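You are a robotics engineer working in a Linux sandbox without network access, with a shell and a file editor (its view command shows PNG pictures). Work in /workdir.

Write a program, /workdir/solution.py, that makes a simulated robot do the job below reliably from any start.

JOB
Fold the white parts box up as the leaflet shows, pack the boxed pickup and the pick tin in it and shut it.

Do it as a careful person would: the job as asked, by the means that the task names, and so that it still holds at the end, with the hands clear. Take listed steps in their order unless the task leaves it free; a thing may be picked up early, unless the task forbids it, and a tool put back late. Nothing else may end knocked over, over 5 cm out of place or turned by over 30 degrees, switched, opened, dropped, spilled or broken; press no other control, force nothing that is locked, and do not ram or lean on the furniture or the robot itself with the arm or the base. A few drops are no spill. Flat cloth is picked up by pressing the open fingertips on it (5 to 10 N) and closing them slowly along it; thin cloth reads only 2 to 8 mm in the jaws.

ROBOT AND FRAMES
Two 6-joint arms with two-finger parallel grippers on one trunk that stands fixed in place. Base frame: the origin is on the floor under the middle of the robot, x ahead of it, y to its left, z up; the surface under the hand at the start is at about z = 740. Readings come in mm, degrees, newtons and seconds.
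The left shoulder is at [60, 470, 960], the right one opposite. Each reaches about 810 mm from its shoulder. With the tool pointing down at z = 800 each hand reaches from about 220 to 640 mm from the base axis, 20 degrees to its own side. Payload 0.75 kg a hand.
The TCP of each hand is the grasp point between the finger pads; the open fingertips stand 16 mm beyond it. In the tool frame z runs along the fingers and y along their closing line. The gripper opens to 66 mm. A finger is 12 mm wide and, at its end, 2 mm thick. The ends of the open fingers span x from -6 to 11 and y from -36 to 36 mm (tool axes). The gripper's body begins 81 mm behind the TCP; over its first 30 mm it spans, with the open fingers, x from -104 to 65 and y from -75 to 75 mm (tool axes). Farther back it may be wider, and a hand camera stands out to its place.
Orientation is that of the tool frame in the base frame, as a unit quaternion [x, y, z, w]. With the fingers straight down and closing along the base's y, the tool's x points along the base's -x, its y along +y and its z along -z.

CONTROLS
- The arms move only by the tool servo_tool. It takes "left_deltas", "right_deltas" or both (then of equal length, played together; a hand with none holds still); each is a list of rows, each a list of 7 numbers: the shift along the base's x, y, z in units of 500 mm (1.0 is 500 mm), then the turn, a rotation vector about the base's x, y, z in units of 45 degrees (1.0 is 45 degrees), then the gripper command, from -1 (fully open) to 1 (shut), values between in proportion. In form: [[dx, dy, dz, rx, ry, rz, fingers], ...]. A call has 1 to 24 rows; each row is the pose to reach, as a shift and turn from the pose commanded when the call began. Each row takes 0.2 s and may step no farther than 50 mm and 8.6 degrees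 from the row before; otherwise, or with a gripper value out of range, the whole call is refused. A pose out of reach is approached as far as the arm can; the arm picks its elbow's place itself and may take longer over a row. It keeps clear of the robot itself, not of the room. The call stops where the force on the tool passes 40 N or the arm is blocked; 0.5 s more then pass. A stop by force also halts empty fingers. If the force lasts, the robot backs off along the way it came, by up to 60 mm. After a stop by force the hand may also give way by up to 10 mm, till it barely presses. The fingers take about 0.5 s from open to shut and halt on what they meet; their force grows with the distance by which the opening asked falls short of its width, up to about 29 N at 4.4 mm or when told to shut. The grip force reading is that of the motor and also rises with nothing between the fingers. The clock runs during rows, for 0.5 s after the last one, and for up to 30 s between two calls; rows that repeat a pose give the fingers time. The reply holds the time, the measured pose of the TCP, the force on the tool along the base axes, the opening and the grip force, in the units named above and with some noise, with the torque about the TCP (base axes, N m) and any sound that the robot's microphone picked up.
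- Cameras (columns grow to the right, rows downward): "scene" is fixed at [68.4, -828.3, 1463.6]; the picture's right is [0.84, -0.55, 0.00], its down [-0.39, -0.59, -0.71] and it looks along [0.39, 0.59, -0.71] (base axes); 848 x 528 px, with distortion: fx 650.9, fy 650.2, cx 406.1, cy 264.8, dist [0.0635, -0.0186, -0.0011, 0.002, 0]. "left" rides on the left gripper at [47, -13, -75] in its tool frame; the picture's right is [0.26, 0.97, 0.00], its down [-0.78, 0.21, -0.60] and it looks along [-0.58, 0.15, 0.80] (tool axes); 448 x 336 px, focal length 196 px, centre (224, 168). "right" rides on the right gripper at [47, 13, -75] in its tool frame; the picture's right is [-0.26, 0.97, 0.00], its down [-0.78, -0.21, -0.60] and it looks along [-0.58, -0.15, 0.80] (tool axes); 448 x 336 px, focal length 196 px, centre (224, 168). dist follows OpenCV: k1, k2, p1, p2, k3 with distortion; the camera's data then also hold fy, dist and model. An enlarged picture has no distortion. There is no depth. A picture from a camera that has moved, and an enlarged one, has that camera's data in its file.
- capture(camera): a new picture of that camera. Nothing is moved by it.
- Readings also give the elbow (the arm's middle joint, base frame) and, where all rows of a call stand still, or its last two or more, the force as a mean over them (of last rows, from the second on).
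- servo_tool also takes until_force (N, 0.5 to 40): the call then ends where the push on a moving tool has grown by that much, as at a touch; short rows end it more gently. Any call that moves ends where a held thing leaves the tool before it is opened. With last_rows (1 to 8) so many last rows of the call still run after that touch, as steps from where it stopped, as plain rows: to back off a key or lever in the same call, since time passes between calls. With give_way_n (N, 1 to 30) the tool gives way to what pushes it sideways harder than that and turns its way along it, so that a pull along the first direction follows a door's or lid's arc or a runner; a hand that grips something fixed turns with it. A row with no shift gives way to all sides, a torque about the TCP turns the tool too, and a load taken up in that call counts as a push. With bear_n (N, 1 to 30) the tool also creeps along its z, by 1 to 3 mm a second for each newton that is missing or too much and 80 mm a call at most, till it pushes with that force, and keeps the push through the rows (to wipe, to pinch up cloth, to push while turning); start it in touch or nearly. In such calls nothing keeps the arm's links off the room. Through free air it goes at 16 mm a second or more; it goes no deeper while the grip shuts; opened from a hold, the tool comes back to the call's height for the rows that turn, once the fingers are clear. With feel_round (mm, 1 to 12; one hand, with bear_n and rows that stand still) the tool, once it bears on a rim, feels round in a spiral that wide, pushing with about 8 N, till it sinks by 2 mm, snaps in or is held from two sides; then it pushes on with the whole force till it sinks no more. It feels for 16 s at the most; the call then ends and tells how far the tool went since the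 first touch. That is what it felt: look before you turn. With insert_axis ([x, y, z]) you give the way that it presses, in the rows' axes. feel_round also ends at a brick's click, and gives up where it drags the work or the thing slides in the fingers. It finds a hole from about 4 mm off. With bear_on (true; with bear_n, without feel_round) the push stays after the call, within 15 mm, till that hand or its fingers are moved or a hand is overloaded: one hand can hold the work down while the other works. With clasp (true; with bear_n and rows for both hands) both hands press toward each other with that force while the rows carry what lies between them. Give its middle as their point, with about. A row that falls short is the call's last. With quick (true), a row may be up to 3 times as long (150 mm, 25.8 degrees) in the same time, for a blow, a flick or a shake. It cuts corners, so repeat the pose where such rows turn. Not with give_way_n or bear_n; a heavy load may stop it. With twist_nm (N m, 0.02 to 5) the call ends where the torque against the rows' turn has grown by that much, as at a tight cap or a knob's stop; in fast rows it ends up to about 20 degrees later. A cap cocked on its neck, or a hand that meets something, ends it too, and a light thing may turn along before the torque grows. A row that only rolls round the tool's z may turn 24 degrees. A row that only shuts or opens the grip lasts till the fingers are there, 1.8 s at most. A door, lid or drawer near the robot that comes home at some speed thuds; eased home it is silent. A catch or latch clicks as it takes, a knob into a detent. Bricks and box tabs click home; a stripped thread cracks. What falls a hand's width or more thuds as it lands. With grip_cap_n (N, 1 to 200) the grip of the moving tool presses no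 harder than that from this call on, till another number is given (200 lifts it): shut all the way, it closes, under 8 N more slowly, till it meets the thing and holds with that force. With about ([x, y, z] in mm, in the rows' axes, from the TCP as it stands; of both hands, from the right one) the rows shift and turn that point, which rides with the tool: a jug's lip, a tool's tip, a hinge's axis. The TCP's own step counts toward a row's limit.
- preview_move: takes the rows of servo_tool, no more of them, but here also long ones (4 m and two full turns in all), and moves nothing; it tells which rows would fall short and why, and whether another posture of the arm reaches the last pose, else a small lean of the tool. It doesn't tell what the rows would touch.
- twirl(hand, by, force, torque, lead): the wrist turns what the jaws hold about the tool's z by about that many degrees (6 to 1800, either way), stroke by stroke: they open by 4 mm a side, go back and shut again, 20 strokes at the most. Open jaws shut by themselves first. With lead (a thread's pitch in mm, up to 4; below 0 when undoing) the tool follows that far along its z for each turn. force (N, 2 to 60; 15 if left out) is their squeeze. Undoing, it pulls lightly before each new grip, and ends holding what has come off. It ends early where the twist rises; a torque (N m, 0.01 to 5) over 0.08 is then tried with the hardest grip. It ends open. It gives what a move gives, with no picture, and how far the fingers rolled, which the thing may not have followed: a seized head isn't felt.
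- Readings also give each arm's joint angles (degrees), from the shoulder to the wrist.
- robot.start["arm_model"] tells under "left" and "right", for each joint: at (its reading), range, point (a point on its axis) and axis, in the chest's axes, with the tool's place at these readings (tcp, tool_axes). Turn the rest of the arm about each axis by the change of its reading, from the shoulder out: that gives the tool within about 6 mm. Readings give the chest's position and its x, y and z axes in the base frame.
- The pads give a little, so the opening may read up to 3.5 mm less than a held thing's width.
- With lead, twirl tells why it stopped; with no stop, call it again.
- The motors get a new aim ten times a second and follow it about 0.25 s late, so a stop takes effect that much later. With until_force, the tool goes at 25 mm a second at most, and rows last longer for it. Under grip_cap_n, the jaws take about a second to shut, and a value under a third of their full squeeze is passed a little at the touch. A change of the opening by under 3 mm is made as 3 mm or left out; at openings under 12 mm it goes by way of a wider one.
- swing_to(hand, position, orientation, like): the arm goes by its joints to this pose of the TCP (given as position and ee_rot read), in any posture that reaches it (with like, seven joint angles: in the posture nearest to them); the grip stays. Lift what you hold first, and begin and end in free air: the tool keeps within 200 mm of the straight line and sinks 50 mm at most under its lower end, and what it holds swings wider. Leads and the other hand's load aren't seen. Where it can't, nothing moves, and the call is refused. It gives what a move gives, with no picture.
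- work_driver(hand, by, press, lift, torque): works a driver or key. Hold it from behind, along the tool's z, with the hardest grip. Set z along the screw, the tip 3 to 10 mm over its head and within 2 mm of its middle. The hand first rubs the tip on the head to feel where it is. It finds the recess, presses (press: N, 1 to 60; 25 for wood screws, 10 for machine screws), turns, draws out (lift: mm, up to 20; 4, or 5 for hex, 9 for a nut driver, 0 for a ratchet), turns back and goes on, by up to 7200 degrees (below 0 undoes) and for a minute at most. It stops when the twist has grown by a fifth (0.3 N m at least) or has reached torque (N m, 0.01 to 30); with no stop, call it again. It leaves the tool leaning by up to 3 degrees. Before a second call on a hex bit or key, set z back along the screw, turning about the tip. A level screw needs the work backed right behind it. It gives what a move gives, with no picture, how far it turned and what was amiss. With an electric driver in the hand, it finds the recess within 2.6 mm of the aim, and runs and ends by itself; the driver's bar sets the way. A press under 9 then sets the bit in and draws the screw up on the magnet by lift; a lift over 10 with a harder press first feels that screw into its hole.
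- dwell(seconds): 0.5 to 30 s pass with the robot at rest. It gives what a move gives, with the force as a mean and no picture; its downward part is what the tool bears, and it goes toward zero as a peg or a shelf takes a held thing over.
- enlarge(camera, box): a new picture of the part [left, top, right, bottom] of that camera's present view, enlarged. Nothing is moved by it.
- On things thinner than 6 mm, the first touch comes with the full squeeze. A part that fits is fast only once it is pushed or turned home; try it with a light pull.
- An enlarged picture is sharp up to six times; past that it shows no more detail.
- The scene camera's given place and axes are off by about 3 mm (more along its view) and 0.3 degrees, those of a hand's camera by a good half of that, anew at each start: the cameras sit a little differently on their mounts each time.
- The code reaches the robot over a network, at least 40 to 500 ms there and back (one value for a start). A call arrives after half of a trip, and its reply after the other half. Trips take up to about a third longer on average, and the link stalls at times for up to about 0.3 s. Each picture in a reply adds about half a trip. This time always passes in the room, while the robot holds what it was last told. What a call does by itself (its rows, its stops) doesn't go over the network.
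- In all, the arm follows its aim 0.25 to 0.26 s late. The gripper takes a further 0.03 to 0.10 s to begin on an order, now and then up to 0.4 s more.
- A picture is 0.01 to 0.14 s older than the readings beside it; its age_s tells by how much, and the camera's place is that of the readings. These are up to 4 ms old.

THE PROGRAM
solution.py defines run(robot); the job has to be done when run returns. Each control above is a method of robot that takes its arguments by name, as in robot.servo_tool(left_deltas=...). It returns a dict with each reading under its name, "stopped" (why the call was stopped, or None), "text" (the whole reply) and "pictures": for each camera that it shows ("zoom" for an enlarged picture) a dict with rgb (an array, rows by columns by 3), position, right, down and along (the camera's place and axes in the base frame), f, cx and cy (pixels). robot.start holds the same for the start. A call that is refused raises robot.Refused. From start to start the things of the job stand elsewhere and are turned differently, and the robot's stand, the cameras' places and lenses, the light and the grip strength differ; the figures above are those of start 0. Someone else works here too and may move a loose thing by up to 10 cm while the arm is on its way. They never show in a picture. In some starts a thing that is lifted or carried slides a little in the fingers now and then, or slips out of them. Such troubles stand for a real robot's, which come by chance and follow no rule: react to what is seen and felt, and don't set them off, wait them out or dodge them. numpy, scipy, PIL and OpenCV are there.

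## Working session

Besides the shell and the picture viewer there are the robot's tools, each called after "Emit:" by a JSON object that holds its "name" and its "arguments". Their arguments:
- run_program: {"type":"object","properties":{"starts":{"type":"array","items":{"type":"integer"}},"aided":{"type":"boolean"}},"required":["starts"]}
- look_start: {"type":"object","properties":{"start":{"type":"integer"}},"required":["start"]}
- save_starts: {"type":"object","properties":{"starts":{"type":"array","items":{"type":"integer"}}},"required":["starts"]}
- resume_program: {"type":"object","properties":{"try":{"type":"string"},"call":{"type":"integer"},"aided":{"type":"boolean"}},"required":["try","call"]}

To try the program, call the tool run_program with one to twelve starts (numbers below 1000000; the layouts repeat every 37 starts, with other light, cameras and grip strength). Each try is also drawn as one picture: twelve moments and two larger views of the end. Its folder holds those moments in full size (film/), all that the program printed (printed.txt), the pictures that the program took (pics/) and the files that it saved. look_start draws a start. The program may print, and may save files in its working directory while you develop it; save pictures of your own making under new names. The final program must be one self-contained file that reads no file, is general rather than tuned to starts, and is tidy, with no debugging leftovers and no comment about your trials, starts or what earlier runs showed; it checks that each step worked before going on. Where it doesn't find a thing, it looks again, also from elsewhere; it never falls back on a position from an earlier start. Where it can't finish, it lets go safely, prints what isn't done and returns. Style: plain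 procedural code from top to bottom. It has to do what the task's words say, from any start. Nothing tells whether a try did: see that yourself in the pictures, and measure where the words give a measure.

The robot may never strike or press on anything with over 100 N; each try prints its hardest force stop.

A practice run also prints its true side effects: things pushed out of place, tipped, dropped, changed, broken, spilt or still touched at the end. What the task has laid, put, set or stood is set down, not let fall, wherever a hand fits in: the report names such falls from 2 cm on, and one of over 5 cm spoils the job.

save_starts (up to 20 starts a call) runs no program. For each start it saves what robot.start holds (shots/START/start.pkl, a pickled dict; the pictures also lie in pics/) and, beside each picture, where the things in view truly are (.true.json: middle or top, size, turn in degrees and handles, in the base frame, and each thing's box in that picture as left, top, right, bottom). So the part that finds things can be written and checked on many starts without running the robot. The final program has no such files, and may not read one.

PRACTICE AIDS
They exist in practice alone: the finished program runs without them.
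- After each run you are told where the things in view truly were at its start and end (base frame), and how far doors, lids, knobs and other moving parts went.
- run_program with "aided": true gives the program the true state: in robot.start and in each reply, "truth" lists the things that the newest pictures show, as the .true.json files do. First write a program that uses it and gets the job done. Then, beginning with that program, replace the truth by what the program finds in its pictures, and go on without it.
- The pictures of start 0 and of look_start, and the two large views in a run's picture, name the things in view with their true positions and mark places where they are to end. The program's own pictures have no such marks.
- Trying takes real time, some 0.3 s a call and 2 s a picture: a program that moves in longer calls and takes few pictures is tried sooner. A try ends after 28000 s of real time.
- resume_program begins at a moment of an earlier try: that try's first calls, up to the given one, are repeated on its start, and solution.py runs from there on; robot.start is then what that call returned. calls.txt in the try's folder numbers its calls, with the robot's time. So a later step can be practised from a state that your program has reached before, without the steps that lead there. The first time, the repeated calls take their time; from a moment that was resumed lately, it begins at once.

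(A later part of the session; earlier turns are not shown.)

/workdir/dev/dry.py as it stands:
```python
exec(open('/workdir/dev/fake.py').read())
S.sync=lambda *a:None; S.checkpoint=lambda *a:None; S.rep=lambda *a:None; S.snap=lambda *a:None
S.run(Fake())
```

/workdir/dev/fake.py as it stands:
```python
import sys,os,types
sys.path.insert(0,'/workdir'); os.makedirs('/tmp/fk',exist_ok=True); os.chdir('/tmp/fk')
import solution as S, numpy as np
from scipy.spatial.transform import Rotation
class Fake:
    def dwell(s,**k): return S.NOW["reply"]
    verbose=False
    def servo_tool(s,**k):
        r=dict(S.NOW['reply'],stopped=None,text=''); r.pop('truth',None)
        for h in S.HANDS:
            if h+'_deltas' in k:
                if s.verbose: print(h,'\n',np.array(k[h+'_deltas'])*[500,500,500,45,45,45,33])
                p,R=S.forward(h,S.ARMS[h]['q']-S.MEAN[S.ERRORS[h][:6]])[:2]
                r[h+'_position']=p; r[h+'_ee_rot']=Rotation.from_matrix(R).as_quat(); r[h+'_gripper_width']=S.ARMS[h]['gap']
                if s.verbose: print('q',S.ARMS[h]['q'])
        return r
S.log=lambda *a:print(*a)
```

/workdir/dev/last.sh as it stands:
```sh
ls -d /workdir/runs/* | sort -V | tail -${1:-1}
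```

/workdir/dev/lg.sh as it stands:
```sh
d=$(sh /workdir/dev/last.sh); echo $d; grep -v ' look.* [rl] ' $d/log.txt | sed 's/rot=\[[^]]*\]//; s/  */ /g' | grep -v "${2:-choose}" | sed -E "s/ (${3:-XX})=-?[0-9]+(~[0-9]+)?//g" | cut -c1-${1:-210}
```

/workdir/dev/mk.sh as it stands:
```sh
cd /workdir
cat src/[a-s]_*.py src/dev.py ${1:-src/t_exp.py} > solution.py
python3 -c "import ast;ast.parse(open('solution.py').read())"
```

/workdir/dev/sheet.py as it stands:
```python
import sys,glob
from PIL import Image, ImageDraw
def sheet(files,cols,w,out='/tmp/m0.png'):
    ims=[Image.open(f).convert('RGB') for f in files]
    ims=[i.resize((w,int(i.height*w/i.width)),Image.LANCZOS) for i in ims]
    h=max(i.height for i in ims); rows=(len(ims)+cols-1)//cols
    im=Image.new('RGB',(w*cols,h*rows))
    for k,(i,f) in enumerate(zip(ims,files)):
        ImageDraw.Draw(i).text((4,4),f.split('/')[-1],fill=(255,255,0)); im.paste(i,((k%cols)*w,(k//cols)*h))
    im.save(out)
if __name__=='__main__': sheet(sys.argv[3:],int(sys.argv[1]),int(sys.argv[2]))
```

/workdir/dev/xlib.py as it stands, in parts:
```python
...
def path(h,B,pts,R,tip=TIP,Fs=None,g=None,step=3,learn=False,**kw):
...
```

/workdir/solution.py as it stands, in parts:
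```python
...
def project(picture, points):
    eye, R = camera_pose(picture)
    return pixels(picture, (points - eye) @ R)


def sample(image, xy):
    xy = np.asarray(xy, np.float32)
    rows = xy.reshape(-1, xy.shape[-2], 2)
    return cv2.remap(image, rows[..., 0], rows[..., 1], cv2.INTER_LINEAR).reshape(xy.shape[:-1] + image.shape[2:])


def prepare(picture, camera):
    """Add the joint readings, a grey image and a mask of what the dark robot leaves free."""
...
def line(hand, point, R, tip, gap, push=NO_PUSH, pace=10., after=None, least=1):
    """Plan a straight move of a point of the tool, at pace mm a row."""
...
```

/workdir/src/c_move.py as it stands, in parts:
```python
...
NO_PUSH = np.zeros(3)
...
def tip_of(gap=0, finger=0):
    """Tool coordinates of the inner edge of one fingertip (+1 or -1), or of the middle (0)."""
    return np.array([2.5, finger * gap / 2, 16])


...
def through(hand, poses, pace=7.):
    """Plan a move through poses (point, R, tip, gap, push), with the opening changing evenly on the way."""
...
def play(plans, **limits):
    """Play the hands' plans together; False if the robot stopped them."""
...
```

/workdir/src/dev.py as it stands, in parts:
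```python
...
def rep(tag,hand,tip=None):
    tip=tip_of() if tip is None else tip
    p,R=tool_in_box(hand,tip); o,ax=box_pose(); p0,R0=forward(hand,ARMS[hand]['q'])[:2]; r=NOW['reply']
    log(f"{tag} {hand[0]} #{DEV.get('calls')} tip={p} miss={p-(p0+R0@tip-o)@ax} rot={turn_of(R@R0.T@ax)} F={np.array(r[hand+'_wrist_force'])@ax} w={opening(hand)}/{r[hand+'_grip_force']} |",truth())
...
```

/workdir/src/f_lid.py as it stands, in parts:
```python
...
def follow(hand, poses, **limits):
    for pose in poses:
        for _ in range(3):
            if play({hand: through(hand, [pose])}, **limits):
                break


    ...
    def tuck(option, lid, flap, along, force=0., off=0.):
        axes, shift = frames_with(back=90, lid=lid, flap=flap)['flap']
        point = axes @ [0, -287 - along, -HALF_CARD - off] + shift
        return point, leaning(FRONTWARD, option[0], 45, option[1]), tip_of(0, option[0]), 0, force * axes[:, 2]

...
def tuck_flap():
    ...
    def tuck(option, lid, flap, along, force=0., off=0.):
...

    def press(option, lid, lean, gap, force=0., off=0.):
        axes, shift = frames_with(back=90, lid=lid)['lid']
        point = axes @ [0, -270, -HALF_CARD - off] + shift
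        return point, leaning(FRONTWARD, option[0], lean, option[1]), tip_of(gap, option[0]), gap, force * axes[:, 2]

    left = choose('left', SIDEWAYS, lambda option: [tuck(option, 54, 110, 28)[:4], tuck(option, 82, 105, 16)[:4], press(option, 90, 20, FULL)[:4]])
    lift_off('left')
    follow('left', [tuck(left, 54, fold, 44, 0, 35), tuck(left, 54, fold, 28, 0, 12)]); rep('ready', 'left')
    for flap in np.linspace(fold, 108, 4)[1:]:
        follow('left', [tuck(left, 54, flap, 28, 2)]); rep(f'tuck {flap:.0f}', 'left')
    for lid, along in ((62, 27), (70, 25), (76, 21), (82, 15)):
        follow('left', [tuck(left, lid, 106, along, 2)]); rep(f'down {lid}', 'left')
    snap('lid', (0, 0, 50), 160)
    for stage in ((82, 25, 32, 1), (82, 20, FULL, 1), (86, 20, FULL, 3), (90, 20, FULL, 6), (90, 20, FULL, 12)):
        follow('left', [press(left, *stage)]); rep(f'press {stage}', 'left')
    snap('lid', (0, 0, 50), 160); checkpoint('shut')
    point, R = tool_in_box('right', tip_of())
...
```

Emit:
{"name": "resume_program", "arguments": {"try": "runs/034_start12", "call": 444, "aided": true}}

```text
start 12: the program ran to its end; ended at 1078 s after 23 calls; force stops 0; side effects: po box lid is still touched; picture: runs/035_start12/film.png
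truly, at the start (base frame, mm): white parts box middle [425.0, -79.0, 741.0], turned -175.0 degrees; boxed pickup middle [501.0, 188.0, 750.0], turned -14.0 degrees; white parts box inside top [425.0, -81.0, 743.0], turned -175.0 degrees; pick tin middle [392.0, 169.0, 749.0], turned -171.0 degrees; white parts box right side middle [313.0, -88.0, 741.0], turned to -0.0 degrees (shut 90.0, open 0.0); white parts box right back ear middle [321.0, -194.0, 741.0], turned to 0.0 degrees (shut 90.0, open 0.0); white parts box back wall middle [433.0, -186.0, 741.0], turned to -0.0 degrees (shut 90.0, open 0.0); white parts box right front ear middle [304.0, 20.0, 741.0], turned to -0.0 degrees (shut 90.0, open 0.0); white parts box front wall middle [416.0, 28.0, 741.0], turned to -0.0 degrees (shut 90.0, open 0.0); white parts box right lid wing middle [340.0, -299.0, 741.0], turned to 0.0 degrees (shut 90.0, open 0.0); white parts box inner wall middle [412.0, 85.0, 741.0], turned to -0.0 degrees (shut 90.0, open 0.0); white parts box wall top middle [414.0, 57.0, 741.0], turned to -0.0 degrees (shut 90.0, open 0.0); white parts box lid middle [441.0, -287.0, 741.0], turned to 0.0 degrees (shut 90.0, open 0.0); white parts box left side middle [536.0, -70.0, 741.0], turned to 0.0 degrees (shut 90.0, open 0.0); white parts box left back ear middle [545.0, -176.0, 741.0], turned to 0.0 degrees (shut 90.0, open 0.0); green power lead middle [390.0, 421.0, 743.0]
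truly, at the end (base frame, mm): white parts box middle [399.0, 25.0, 741.0], turned -178.0 degrees; boxed pickup middle [501.0, 188.0, 750.0], turned -14.0 degrees; white parts box inside top [399.0, 23.0, 743.0], turned -178.0 degrees; pick tin middle [392.0, 169.0, 749.0], turned -171.0 degrees; white parts box lid flap middle [396.0, 91.0, 875.0], turned to -6.0 degrees (shut 90.0, open 0.0); white parts box wall top middle [396.0, 103.0, 793.0], turned to 89.9 degrees (shut 90.0, open 0.0); white parts box inner wall middle [396.0, 100.0, 767.0], turned to 89.3 degrees (shut 90.0, open 0.0); white parts box front wall middle [396.0, 107.0, 767.0], turned to 89.4 degrees (shut 90.0, open 0.0); white parts box lid middle [400.0, 6.0, 828.0], turned to 68.0 degrees (shut 90.0, open 0.0); white parts box back wall middle [402.0, -59.0, 767.0], turned to 84.3 degrees (shut 90.0, open 0.0); white parts box right front ear middle [339.0, 101.0, 767.0], turned to 89.6 degrees (shut 90.0, open 0.0); white parts box right back ear middle [344.0, -56.0, 767.0], turned to 90.0 degrees (shut 90.0, open 0.0); white parts box left back ear middle [460.0, -51.0, 767.0], turned to 90.0 degrees (shut 90.0, open 0.0); white parts box left lid wing middle [480.0, 21.0, 812.0], turned to 94.7 degrees (shut 90.0, open 0.0); white parts box right lid wing middle [319.0, 15.0, 812.0], turned to 94.4 degrees (shut 90.0, open 0.0); white parts box left side middle [486.0, 28.0, 767.0], turned to 89.9 degrees (shut 90.0, open 0.0)
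truly, parts that move: white parts box right side turns from 90 (shut) to 0 (open) degrees: -0 at the start, -0 to 89.9 on the way, 89.9 at the end; white parts box right back ear turns from 90 (shut) to 0 (open) degrees: 0 at the start, 0 to 97.2 on the way, 90 at the end; white parts box back wall turns from 90 (shut) to 0 (open) degrees: -0 at the start, -0 to 90.7 on the way, 84.3 at the end; white parts box right front ear turns from 90 (shut) to 0 (open) degrees: -0 at the start, -0 to 90.1 on the way, 89.6 at the end; white parts box front wall turns from 90 (shut) to 0 (open) degrees: -0 at the start, -0 to 90.5 on the way, 89.4 at the end; white parts box right lid wing turns from 90 (shut) to 0 (open) degrees: 0 at the start, 0 to 95.9 on the way, 94.4 at the end; white parts box inner wall turns from 90 (shut) to 0 (open) degrees: -0 at the start, -0 to 89.5 on the way, 89.3 at the end; white parts box wall top turns from 90 (shut) to 0 (open) degrees: -0 at the start, -0 to 89.9 on the way, 89.9 at the end
```

```bash
cd /workdir; sh dev/lg.sh 200 choose 'Sf|Sn|Eff|Efn|Ebf|Ebn|F|T|I'; d=$(sh dev/last.sh); python3 dev/sheet.py 2 640 $d/s0*.png
```

```text
/workdir/runs/035_start12
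ready l #447 tip=[ -0.4 62.4 158.3] miss=[-0.4 1.3 -0.4] F=[-3. 1.9 0.3] w=35.0/0.1 | B=91 L=48 Wf=96 Wn=96 P=26 box=398,17,741,2 t0
tuck 74 l #448 tip=[ -2.6 53.7 139. ] miss=[-2.6 0.4 -0.9] F=[-4.2 4.4 1.8] w=35.0/0.1 | B=91 L=50 Wf=96 Wn=96 P=26 box=398,17,741,2 t0
tuck 91 l #449 tip=[ 1.9 51.5 134.7] miss=[1.9 3.9 0.8] F=[-4.6 6.8 4.6] w=35.0/0.0 | B=86 L=56 Wf=96 Wn=96 P=26 box=402,16,741,2 t0
tuck 108 l #450 tip=[ 5.5 47.6 131.4] miss=[5.5 5.6 3.5] F=[-5.3 10. 6.9] w=28.2/0.0 | B=83 L=62 Wf=96 Wn=96 P=26 box=406,14,742,1 t0
down 62 l #451 tip=[ 6.7 54.6 114.1] miss=[6.7 4.4 4.1] F=[0.6 6.4 6.2] w=28.6/0.1 | B=85 L=73 Wf=95 Wn=95 P=26 box=407,13,750,1 t6
down 70 l #452 tip=[ 4.5 57.8 93.4] miss=[4.5 2.5 1.9] F=[1.4 2.3 3.8] w=29.2/1.6 | B=86 L=74 Wf=95 Wn=94 P=13 box=406,11,741,2 t0
down 76 l #453 tip=[ 1.7 58.4 79.9] miss=[ 1.7 -0.1 0.9] F=[1. 2.3 2.5] w=24.1/1.6 | B=86 L=80 Wf=95 Wn=94 P=-4 box=404,13,741,3 t0
down 82 l #454 tip=[ 0. 60.2 69.5] miss=[ 0. -1.9 2.2] F=[0.4 0.7 2.9] w=20.1/1.7 | B=87 L=84 Wf=95 Wn=94 P=-17 box=403,14,741,3 t0
press (82, 25, 32, 1) l #456 tip=[-0.2 68.8 66.2] miss=[-0.2 1.4 -1.4] F=[-3.8 4.1 1.5] w=33.3/1.0 | B=89 L=83 Wf=95 Wn=94 P=-31 box=402,16,741,2 t0
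press (82, 20, 66.0, 1) l #457 tip=[-1.1 85.2 59.8] miss=[-1.1 1.3 -3.3] F=[-1.5 0.7 -1.8] w=66.0/0.2 | B=90 L=82 Wf=95 Wn=94 P=-6 box=401,20,741,3 t0
press (86, 20, 66.0, 3) l #458 tip=[-1.1 87.3 50.6] miss=[-1.1 2.3 -3. ] F=[ 0.8 -1.4 2.4] w=66.0/0.2 | B=90 L=86 Wf=95 Wn=94 P=-6 box=400,21,741,3 t0
press (90, 20, 66.0, 6) l #459 tip=[-1.1 86.8 45. ] miss=[-1.1 1.4 0.8] F=[-1.2 0.9 10.2] w=66.0/0.2 | B=89 L=90 Wf=95 Wn=94 P=-13 box=399,22,741,3 t0
press (90, 20, 66.0, 12) l #460 tip=[-1.4 88. 44.1] miss=[-1.4 2.6 -0. ] F=[-1. -1.5 14. ] w=66.0/0.1 | B=90 L=90 Wf=95 Wn=94 P=-29 box=399,22,741,3 t0
CHECKPOINT shut call 461
right off r #462 tip=[ -4.7 -99. 115.9] miss=[-2.3 2.9 2.5] F=[ 3.4 2. -2.2] w=65.6/0.1 | B=89 L=90 Wf=95 Wn=94 P=-32 box=399,22,741,3 t0
left off l #463 tip=[-1.3 87.6 56.3] miss=[ 0.2 -0.1 0.7] F=[-0.3 -0.3 -3.9] w=66.0/0.6 | B=89 L=86 Wf=95 Wn=94 P=-6 box=399,22,741,3 t0
left off l #464 tip=[ 0.3 86. 103.8] miss=[ 0.3 0.6 -0.3] F=[ 0.7 -0.3 -2.6] w=66.0/0.2 | B=85 L=70 Wf=95 Wn=94 P=-6 box=399,25,741,2 t0
Sf=90 B=85 L=70 Wf=95 Wn=94 P=-6 box=399,25,741,2 t0
Sf=90 B=84 L=68 Wf=95 Wn=94 P=-6 box=399,25,741,2 t0
```

View /tmp/m0.png

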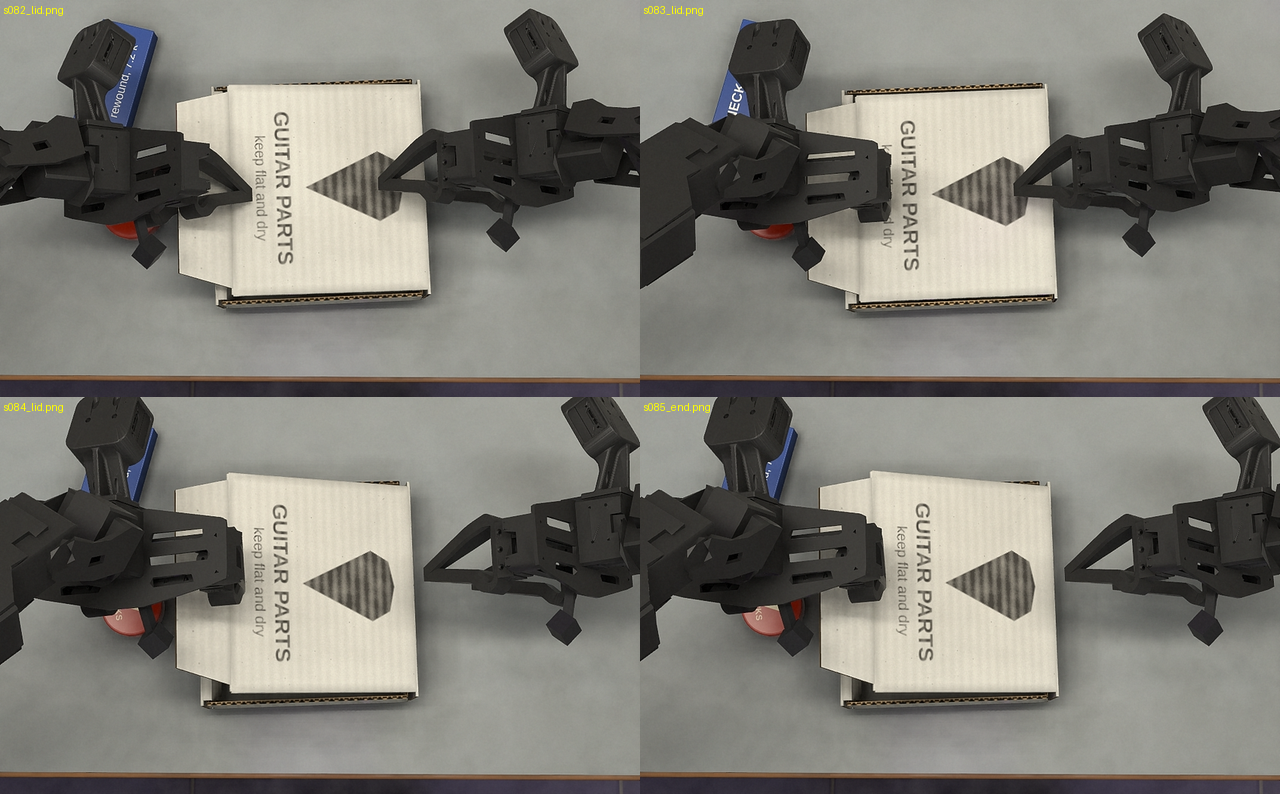

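```bash
cd /workdir; python3 - <<'E'
s=open('src/f_lid.py').read()
s=s.replace('''    follow('left', [tuck(left, 54, fold, 44, 0, 35), tuck(left, 54, fold, 28, 0, 12)]); rep('ready', 'left')
''','''    ready = tuck(left, 54, fold, 28, 0, 25)
    play({'left': through('left', [(np.array([135., 135, z]) * [0, 1, 1], ready[1], tip_of(), 0, NO_PUSH) for z in (80, ready[0][2] + 10)] + [ready], 14)}); rep('ready', 'left')
''')
open('src/f_lid.py','w').write(s)
E
sh dev/mk.sh; python3 dev/dry.py
```

```text
  choose left margin 25 cost 0.0 #10
Sf=90 Efn=90 Ebf=96 Ebn=97 F=90 T=90 I=89 B=91 L=52 Wf=96 Wn=96 P=57 box=399,11,741,3 t0
Sf=90 Efn=90 Ebf=96 Ebn=97 F=90 T=90 I=89 B=91 L=52 Wf=96 Wn=96 P=57 box=399,11,741,3 t0
```

Emit:
{"name": "resume_program", "arguments": {"try": "runs/034_start12", "call": 444, "aided": true}}

```text
start 12: the program ran to its end; ended at 1078 s after 23 calls; force stops 0; side effects: none; picture: runs/036_start12/film.png
truly, at the start (base frame, mm): white parts box middle [425.0, -79.0, 741.0], turned -175.0 degrees; boxed pickup middle [501.0, 188.0, 750.0], turned -14.0 degrees; white parts box inside top [425.0, -81.0, 743.0], turned -175.0 degrees; pick tin middle [392.0, 169.0, 749.0], turned -171.0 degrees; white parts box right side middle [313.0, -88.0, 741.0], turned to -0.0 degrees (shut 90.0, open 0.0); white parts box right back ear middle [321.0, -194.0, 741.0], turned to 0.0 degrees (shut 90.0, open 0.0); white parts box back wall middle [433.0, -186.0, 741.0], turned to -0.0 degrees (shut 90.0, open 0.0); white parts box right front ear middle [304.0, 20.0, 741.0], turned to -0.0 degrees (shut 90.0, open 0.0); white parts box front wall middle [416.0, 28.0, 741.0], turned to -0.0 degrees (shut 90.0, open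 0.0); white parts box right lid wing middle [340.0, -299.0, 741.0], turned to 0.0 degrees (shut 90.0, open 0.0); white parts box inner wall middle [412.0, 85.0, 741.0], turned to -0.0 degrees (shut 90.0, open 0.0); white parts box wall top middle [414.0, 57.0, 741.0], turned to -0.0 degrees (shut 90.0, open 0.0); white parts box lid middle [441.0, -287.0, 741.0], turned to 0.0 degrees (shut 90.0, open 0.0); white parts box left side middle [536.0, -70.0, 741.0], turned to 0.0 degrees (shut 90.0, open 0.0); white parts box left back ear middle [545.0, -176.0, 741.0], turned to 0.0 degrees (shut 90.0, open 0.0); green power lead middle [390.0, 421.0, 743.0]
truly, at the end (base frame, mm): white parts box middle [393.0, 21.0, 741.0], turned -176.0 degrees; boxed pickup middle [501.0, 188.0, 750.0], turned -14.0 degrees; white parts box inside top [393.0, 19.0, 743.0], turned -176.0 degrees; pick tin middle [392.0, 169.0, 749.0], turned -171.0 degrees; white parts box wall top middle [388.0, 99.0, 793.0], turned to 89.8 degrees (shut 90.0, open 0.0); white parts box front wall middle [388.0, 102.0, 767.0], turned to 89.4 degrees (shut 90.0, open 0.0); white parts box inner wall middle [388.0, 95.0, 767.0], turned to 89.4 degrees (shut 90.0, open 0.0); white parts box lid flap middle [389.0, 91.0, 765.0], turned to 85.0 degrees (shut 90.0, open 0.0); white parts box back wall middle [399.0, -62.0, 767.0], turned to 87.7 degrees (shut 90.0, open 0.0); white parts box lid middle [394.0, 14.0, 789.0], turned to 94.8 degrees (shut 90.0, open 0.0); white parts box right front ear middle [331.0, 95.0, 767.0], turned to 89.6 degrees (shut 90.0, open 0.0); white parts box left back ear middle [456.0, -54.0, 767.0], turned to 89.5 degrees (shut 90.0, open 0.0); white parts box right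 back ear middle [341.0, -62.0, 767.0], turned to 89.5 degrees (shut 90.0, open 0.0); white parts box left lid wing middle [473.0, 21.0, 769.0], turned to 95.9 degrees (shut 90.0, open 0.0); white parts box left side middle [480.0, 26.0, 767.0], turned to 89.9 degrees (shut 90.0, open 0.0); white parts box right lid wing middle [314.0, 11.0, 769.0], turned to 95.6 degrees (shut 90.0, open 0.0)
truly, parts that move: white parts box right side turns from 90 (shut) to 0 (open) degrees: -0 at the start, -0 to 89.9 on the way, 89.9 at the end; white parts box right back ear turns from 90 (shut) to 0 (open) degrees: 0 at the start, 0 to 97.2 on the way, 89.5 at the end; white parts box back wall turns from 90 (shut) to 0 (open) degrees: -0 at the start, -0 to 90.7 on the way, 87.7 at the end; white parts box right front ear turns from 90 (shut) to 0 (open) degrees: -0 at the start, -0 to 90.1 on the way, 89.6 at the end; white parts box front wall turns from 90 (shut) to 0 (open) degrees: -0 at the start, -0 to 90.5 on the way, 89.4 at the end; white parts box right lid wing turns from 90 (shut) to 0 (open) degrees: 0 at the start, 0 to 95.9 on the way, 95.6 at the end; white parts box inner wall turns from 90 (shut) to 0 (open) degrees: -0 at the start, -0 to 89.4 on the way, 89.4 at the end; white parts box wall top turns from 90 (shut) to 0 (open) degrees: -0 at the start, -0 to 89.8 on the way, 89.8 at the end
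```

```bash
cd /workdir; sh dev/lg.sh 200 choose 'Sf|Sn|Eff|Efn|Ebf|Ebn|F|T|I'; d=$(sh dev/last.sh); python3 dev/sheet.py 2 640 $d/s0*.png
```

```text
/workdir/runs/036_start12
ready l #446 tip=[ -1.1 66.4 170.9] miss=[-1.1 0.8 -0.1] F=[-3.2 2.6 0.5] w=34.0/0.1 | B=91 L=51 Wf=96 Wn=96 P=57 box=397,15,741,2 t0
tuck 74 l #447 tip=[ -1.2 53.7 138.9] miss=[-1.2 0.5 -1. ] F=[-1.7 3.3 2.3] w=34.0/0.1 | B=91 L=52 Wf=96 Wn=96 P=80 box=397,15,741,2 t0
tuck 91 l #448 tip=[ -1. 48.6 133.8] miss=[-1. 1.1 -0. ] F=[-1.8 5.6 2.4] w=34.0/0.3 | B=91 L=53 Wf=96 Wn=96 P=94 box=397,15,741,2 t0
tuck 108 l #449 tip=[ 1. 43.2 128.5] miss=[1. 1.2 0.6] F=[-3.4 4.8 1.9] w=28.6/1.0 | B=90 L=53 Wf=96 Wn=96 P=110 box=397,15,741,2 t0
down 62 l #450 tip=[ 0.5 49.4 112.3] miss=[ 0.5 -0.8 2.4] F=[0.7 1. 3.5] w=28.9/1.6 | B=89 L=62 Wf=96 Wn=96 P=109 box=397,15,741,3 t0
down 70 l #451 tip=[ 0.6 54.7 92.9] miss=[ 0.6 -0.6 1.4] F=[-0.2 2.2 2.9] w=28.9/1.6 | B=87 L=72 Wf=96 Wn=96 P=107 box=397,15,741,3 t0
down 76 l #452 tip=[ 0.5 58.2 78.5] miss=[ 0.5 -0.3 -0.5] F=[0.6 2.1 1.9] w=24.8/1.2 | B=86 L=80 Wf=96 Wn=96 P=108 box=397,15,741,3 t0
 STOP stopped in row 3 (left hand): the held thing left the tool; the commanded pose is now the measured one
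down 82 l #454 tip=[ 0. 60.5 68.1] miss=[ 0. -1.6 0.7] F=[ 3. -0.2 -1.7] w=19.7/4.2 | B=87 L=84 Wf=96 Wn=96 P=112 box=397,15,741,3 t0
press (82, 25, 32, 1) l #456 tip=[-2.2 67.9 64.5] miss=[-2.2 0.5 -3.1] F=[-1.3 1.4 1.8] w=32.0/0.4 | B=87 L=86 Wf=96 Wn=96 P=91 box=395,15,741,4 t0
press (82, 20, 66.0, 1) l #457 tip=[-1.6 85.6 57.3] miss=[-1.6 1.7 -5.8] F=[ 0.5 -0.3 -1.6] w=66.0/0.4 | B=87 L=87 Wf=96 Wn=96 P=91 box=395,18,741,3 t0
press (86, 20, 66.0, 3) l #458 tip=[-1.9 87.9 48.1] miss=[-1.9 2.9 -5.5] F=[ 0.7 -1. 3.2] w=66.0/0.2 | B=87 L=91 Wf=96 Wn=96 P=89 box=394,19,742,4 t0
press (90, 20, 66.0, 6) l #459 tip=[-2.9 89.6 37.7] miss=[-2.9 4.2 -6.4] F=[-1.1 0.6 6. ] w=66.0/0.3 | B=88 L=95 Wf=96 Wn=96 P=85 box=393,21,741,4 t0
press (90, 20, 66.0, 12) l #460 tip=[-2.8 89.8 37.6] miss=[-2.8 4.4 -6.5] F=[-0.1 -1.3 13.2] w=66.0/0.2 | B=88 L=95 Wf=96 Wn=96 P=85 box=393,21,741,4 t0
CHECKPOINT shut call 461
right off r #462 tip=[ 3.3 -106.6 119.8] miss=[ 2.3 -1.6 6. ] F=[ 3.3 2.2 -2.9] w=65.6/0.2 | B=88 L=95 Wf=96 Wn=96 P=85 box=393,21,741,4 t0
left off l #463 tip=[-2.3 89.7 48.5] miss=[ 0.6 -0.2 -1.1] F=[ 1.4 -1. -3.3] w=66.0/0.1 | B=88 L=95 Wf=96 Wn=96 P=85 box=393,21,741,4 t0
left off l #464 tip=[ -1.2 85.9 102.2] miss=[-1.2 0.5 -1.9] F=[ 0.3 -1. -2.9] w=66.0/0.1 | B=88 L=95 Wf=96 Wn=96 P=85 box=393,21,741,4 t0
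Sf=90 B=88 L=95 Wf=96 Wn=96 P=85 box=393,21,741,4 t0
Sf=90 B=88 L=95 Wf=96 Wn=96 P=85 box=393,21,741,4 t0
```

View /tmp/m0.png

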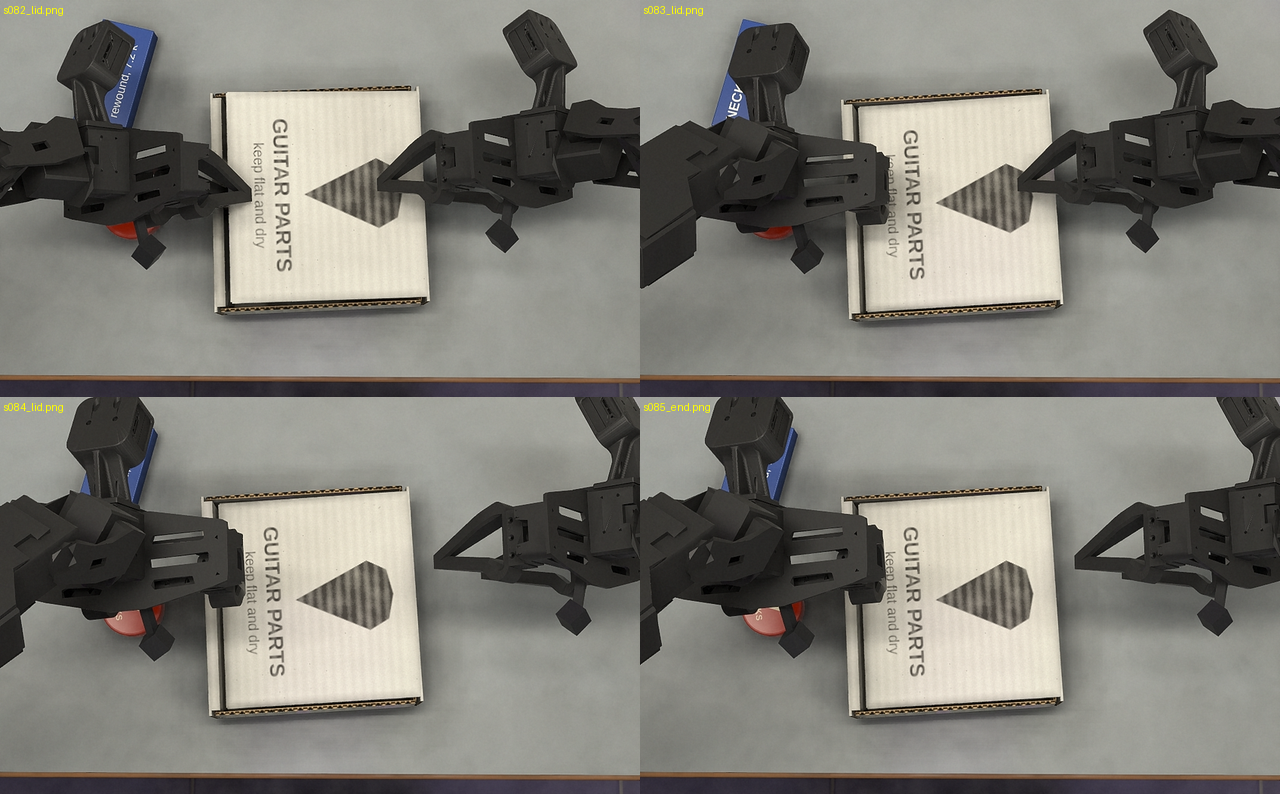

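```bash
cd /workdir
cat dev/util.py; ls shots/0 shots/0/pics; python3 - <<'E'
import json
t=json.load(open('/workdir/shots/3/pics/000_scene.true.json'))
for x in (t if isinstance(t,list) else t['things']):
    if 'white parts' not in x['name']: print(x)
E
```

```text
import numpy as np, cv2, json, pickle
from PIL import Image
def load_pic(base):
    d=json.load(open(base+'.json')); d['rgb']=np.array(Image.open(base+'.png').convert('RGB'))
    for k in ['position','right','down','along']: d[k]=np.array(d[k],float)
    return d
def project(c,P):
    P=np.asarray(P,float)-c['position']
    z=P@c['along']; x=(P@c['right'])/z; y=(P@c['down'])/z
    if 'dist' in c and c['dist'] is not None:
        k1,k2,p1,p2,k3=c['dist']; r2=x*x+y*y; g=1+r2*(k1+r2*(k2+r2*k3))
        x,y=x*g+2*p1*x*y+p2*(r2+2*x*x), y*g+p1*(r2+2*y*y)+2*p2*x*y
    return np.stack([c['cx']+c['f']*x,c['cy']+c.get('fy',c['f'])*y],-1)
def topview(c,x0,x1,y0,y1,z,res):
    xs=np.arange(x1,x0,-res); ys=np.arange(y1,y0,-res)
    X,Y=np.meshgrid(xs,ys,indexing='ij')
    uv=project(c,np.stack([X,Y,np.full_like(X,z)],-1)).astype(np.float32)-0.5
    return cv2.remap(c['rgb'],uv[...,0],uv[...,1],cv2.INTER_CUBIC)
shots/0:
pics
start.pkl

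shots/0/pics:
000_left.json
000_left.png
000_left.true.json
000_right.json
000_right.png
000_right.true.json
000_scene.json
000_scene.png
000_scene.true.json
{'name': 'boxed pickup', 'centre': [490.0, 247.0, 750.0], 'size': [95.0, 45.0, 21.0], 'yaw': 40.0, 'tilt': 0, 'foot_top_z': [740.0, 761.0], 'box': [199, 396, 248, 441]}
{'name': 'pick tin', 'centre': [615.0, 80.0, 749.0], 'size': [50.0, 50.0, 19.0], 'yaw': -16.0, 'tilt': 0, 'foot_top_z': [740.0, 759.0], 'box': [275, 271, 310, 305]}
{'name': 'green power lead', 'centre': [440.0, 421.0, 743.0], 'corners': [[397.0, 449.0, 742.0], [393.0, 399.0, 742.0], [510.0, 388.0, 745.0], [510.0, 452.0, 745.0]], 'top_z': 745.0, 'box': [99, 467, 179, 538]}
{'name': 'green power plug', 'centre': [533.0, 388.0, 745.0], 'size': [11.0, 11.0, 48.0], 'yaw': -90.0, 'tilt': 90, 'foot_top_z': [740.0, 751.0], 'box': [127, 439, 146, 470]}
```

```bash
cd /workdir; python3 - <<'E'
import sys,pickle,cv2,numpy as np
sys.path.insert(0,'/workdir')
import solution as S
ims=[]
for s in range(20):
    st=pickle.load(open(f'shots/{s}/start.pkl','rb'))
    pic=S.prepare(st['pictures']['scene'],'scene')
    xs=np.arange(760,140,-3.); ys=np.arange(600,-690,-3.)
    P=np.stack(np.broadcast_arrays(xs[:,None],ys[None,:],740.),-1)
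    im=S.sample(np.ascontiguousarray(pic['rgb']),S.project(pic,P))
    for y in (200,0,-200): cv2.line(im,(int((600-y)/3),0),(int((600-y)/3),6),(255,255,0),2)
    cv2.rectangle(im,(int((600-147)/3),int((760-525)/3)),(int((600+377)/3),int((760-247)/3)),(255,255,0),1)
    cv2.putText(im,str(s),(2,16),0,.6,(255,255,0),2); ims.append(im)
cv2.imwrite('/tmp/m0.png',np.vstack([np.hstack(ims[i:i+4]) for i in range(0,20,4)])[...,::-1])
E
```

```text
(no output)
```

View /tmp/m0.png

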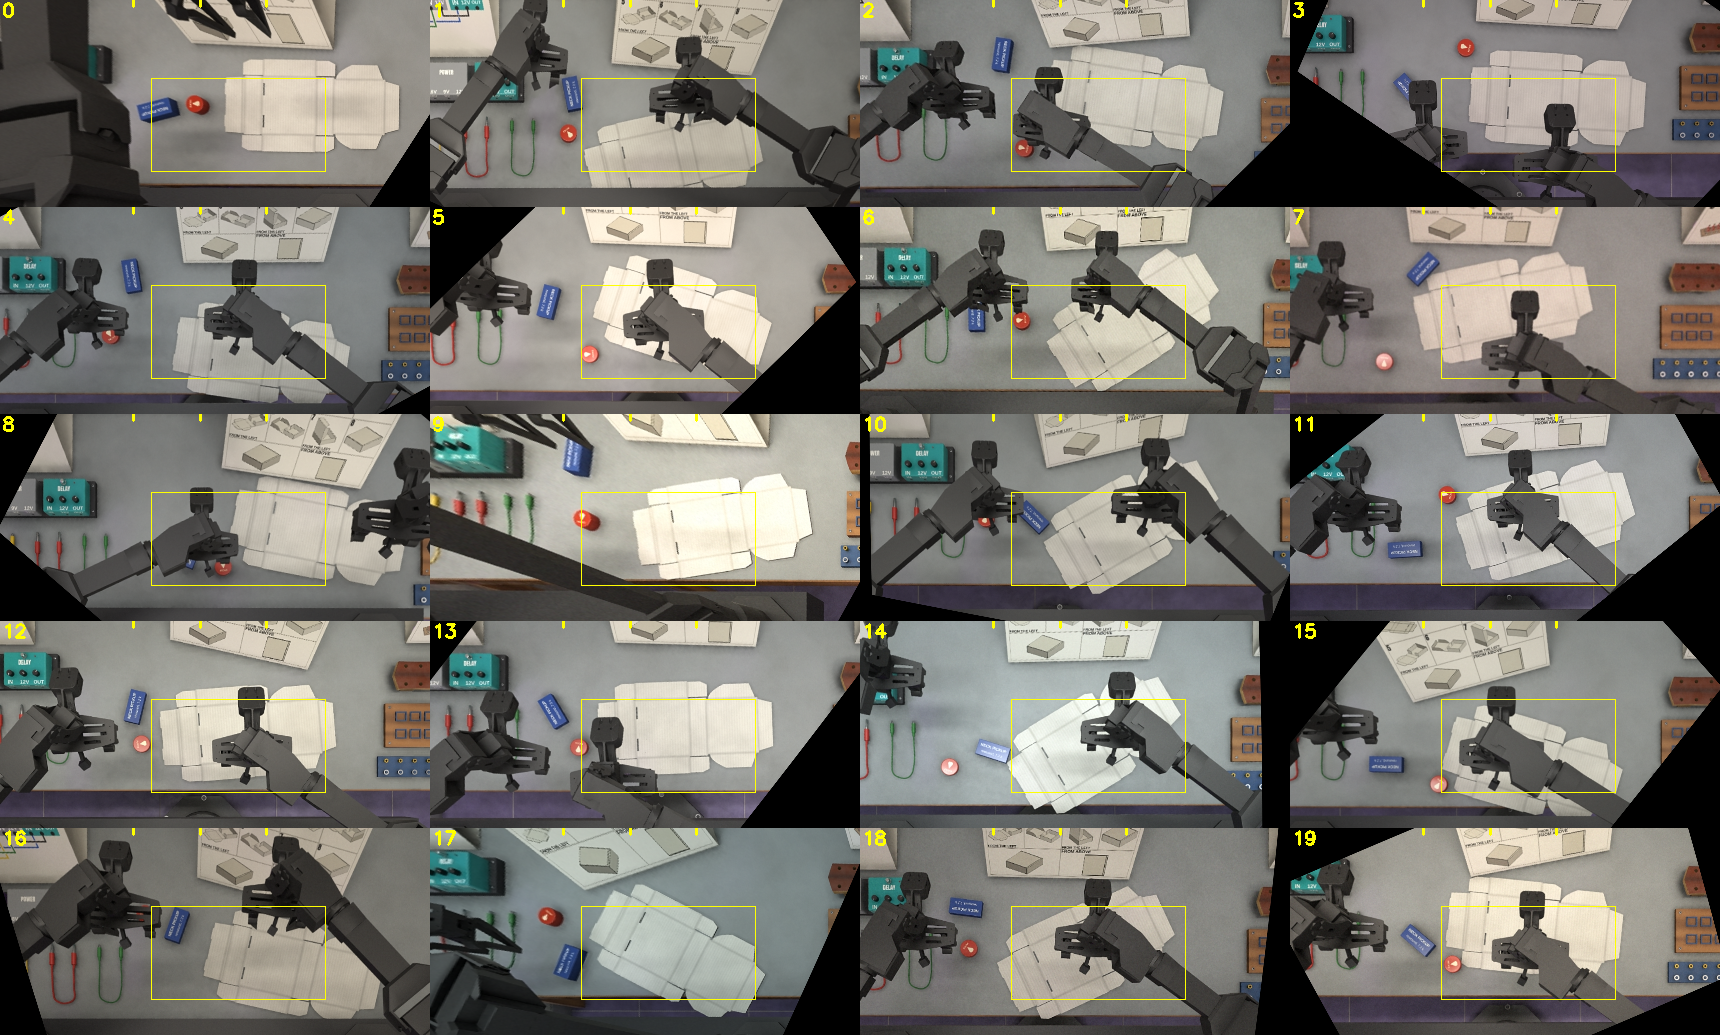

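```bash
cd /workdir; cat dev/map.py; time python3 dev/map.py 0
```

```text
exec(open('/workdir/dev/fake.py').read())
from solution import *
S.sync=lambda *a:None; S.checkpoint=lambda *a:None; S.rep=lambda *a:None; S.snap=lambda *a:None; S.log=lambda *a:None
class Got(Exception): pass
def ch(hand, options, poses_of, frames=None):
    raise Got(max(min(25, *(ease(hand, solve(hand, *pose[:3]), pose[3], frames) for pose in poses_of(o))) for c,o in options))
S.choose=ch
def m(f,*a,**k):
    try: f(*a,**k)
    except Got as g: return int(g.args[0])
S.restore(Fake(),'025_start12','ears')
base=MEAN.copy()
ops={'sideF':lambda:min(m(bite,'right','far side',f,147) for f in (0,60)),'sideN':lambda:min(m(bite,'right','near side',f,147) for f in (0,60)),
 'holdL':lambda:m(hold_down,'left',[(0,60),(0,110)],15,gap=66),
 'ebf':lambda:m(fold_ear,'right','far','back',143),'ebn':lambda:m(fold_ear,'right','near','back',143),
 'eff':lambda:m(fold_ear,'left','far','front',143),'efn':lambda:m(fold_ear,'left','near','front',143),
 'topR':lambda:m(bite,'right','top',0,100),'topL':lambda:m(bite,'left','top',0,100),'front':lambda:m(fold_front,'left'),
 'wF':lambda:min(m(bite,'right','far wing',f,147) for f in (0,60)),'wN':lambda:min(m(bite,'right','near wing',f,147) for f in (0,60)),'flap':lambda:min(m(bite,'right','flap',f,147) for f in (0,60))}
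if __name__=='__main__':
  print('      ',' '.join(f'{k:>5}' for k in ops))
  for th in map(float,sys.argv[1:] or [0]):
   for cx in (360,400):
    for cy in (-190,-160,-130,-100,-50,0):
        row=[]
        for k,f in ops.items():
            MEAN[:]=base; MEAN[:3]=cx,cy,th
            if k.startswith('side'): MEAN[3:17]=0
            if k[0]=='e' : 
                for c in CREASES:
                    if 'ear' in c: MEAN[FOLD[c]]=0
            row.append(f())
        print(th,cx,cy,' '.join(f'{v:5d}' for v in row))
       sideF sideN holdL   ebf   ebn   eff   efn  topR  topL front    wF    wN  flapTraceback (most recent call last):
  File "/workdir/dev/map.py", line 31, in <module>
    row.append(f())
               ~^^
  File "/workdir/dev/map.py", line 15, in <lambda>
    'ebf':lambda:m(fold_ear,'right','far','back',143),'ebn':lambda:m(fold_ear,'right','near','back',143),
                 ~^^^^^^^^^^^^^^^^^^^^^^^^^^^^^^^^^^^
  File "/workdir/dev/map.py", line 9, in m
    try: f(*a,**k)
         ~^^^^^^^^
TypeError: fold_ear() takes 3 positional arguments but 4 were given

real	0m0.736s
user	0m0.858s
sys	0m0.042s
```

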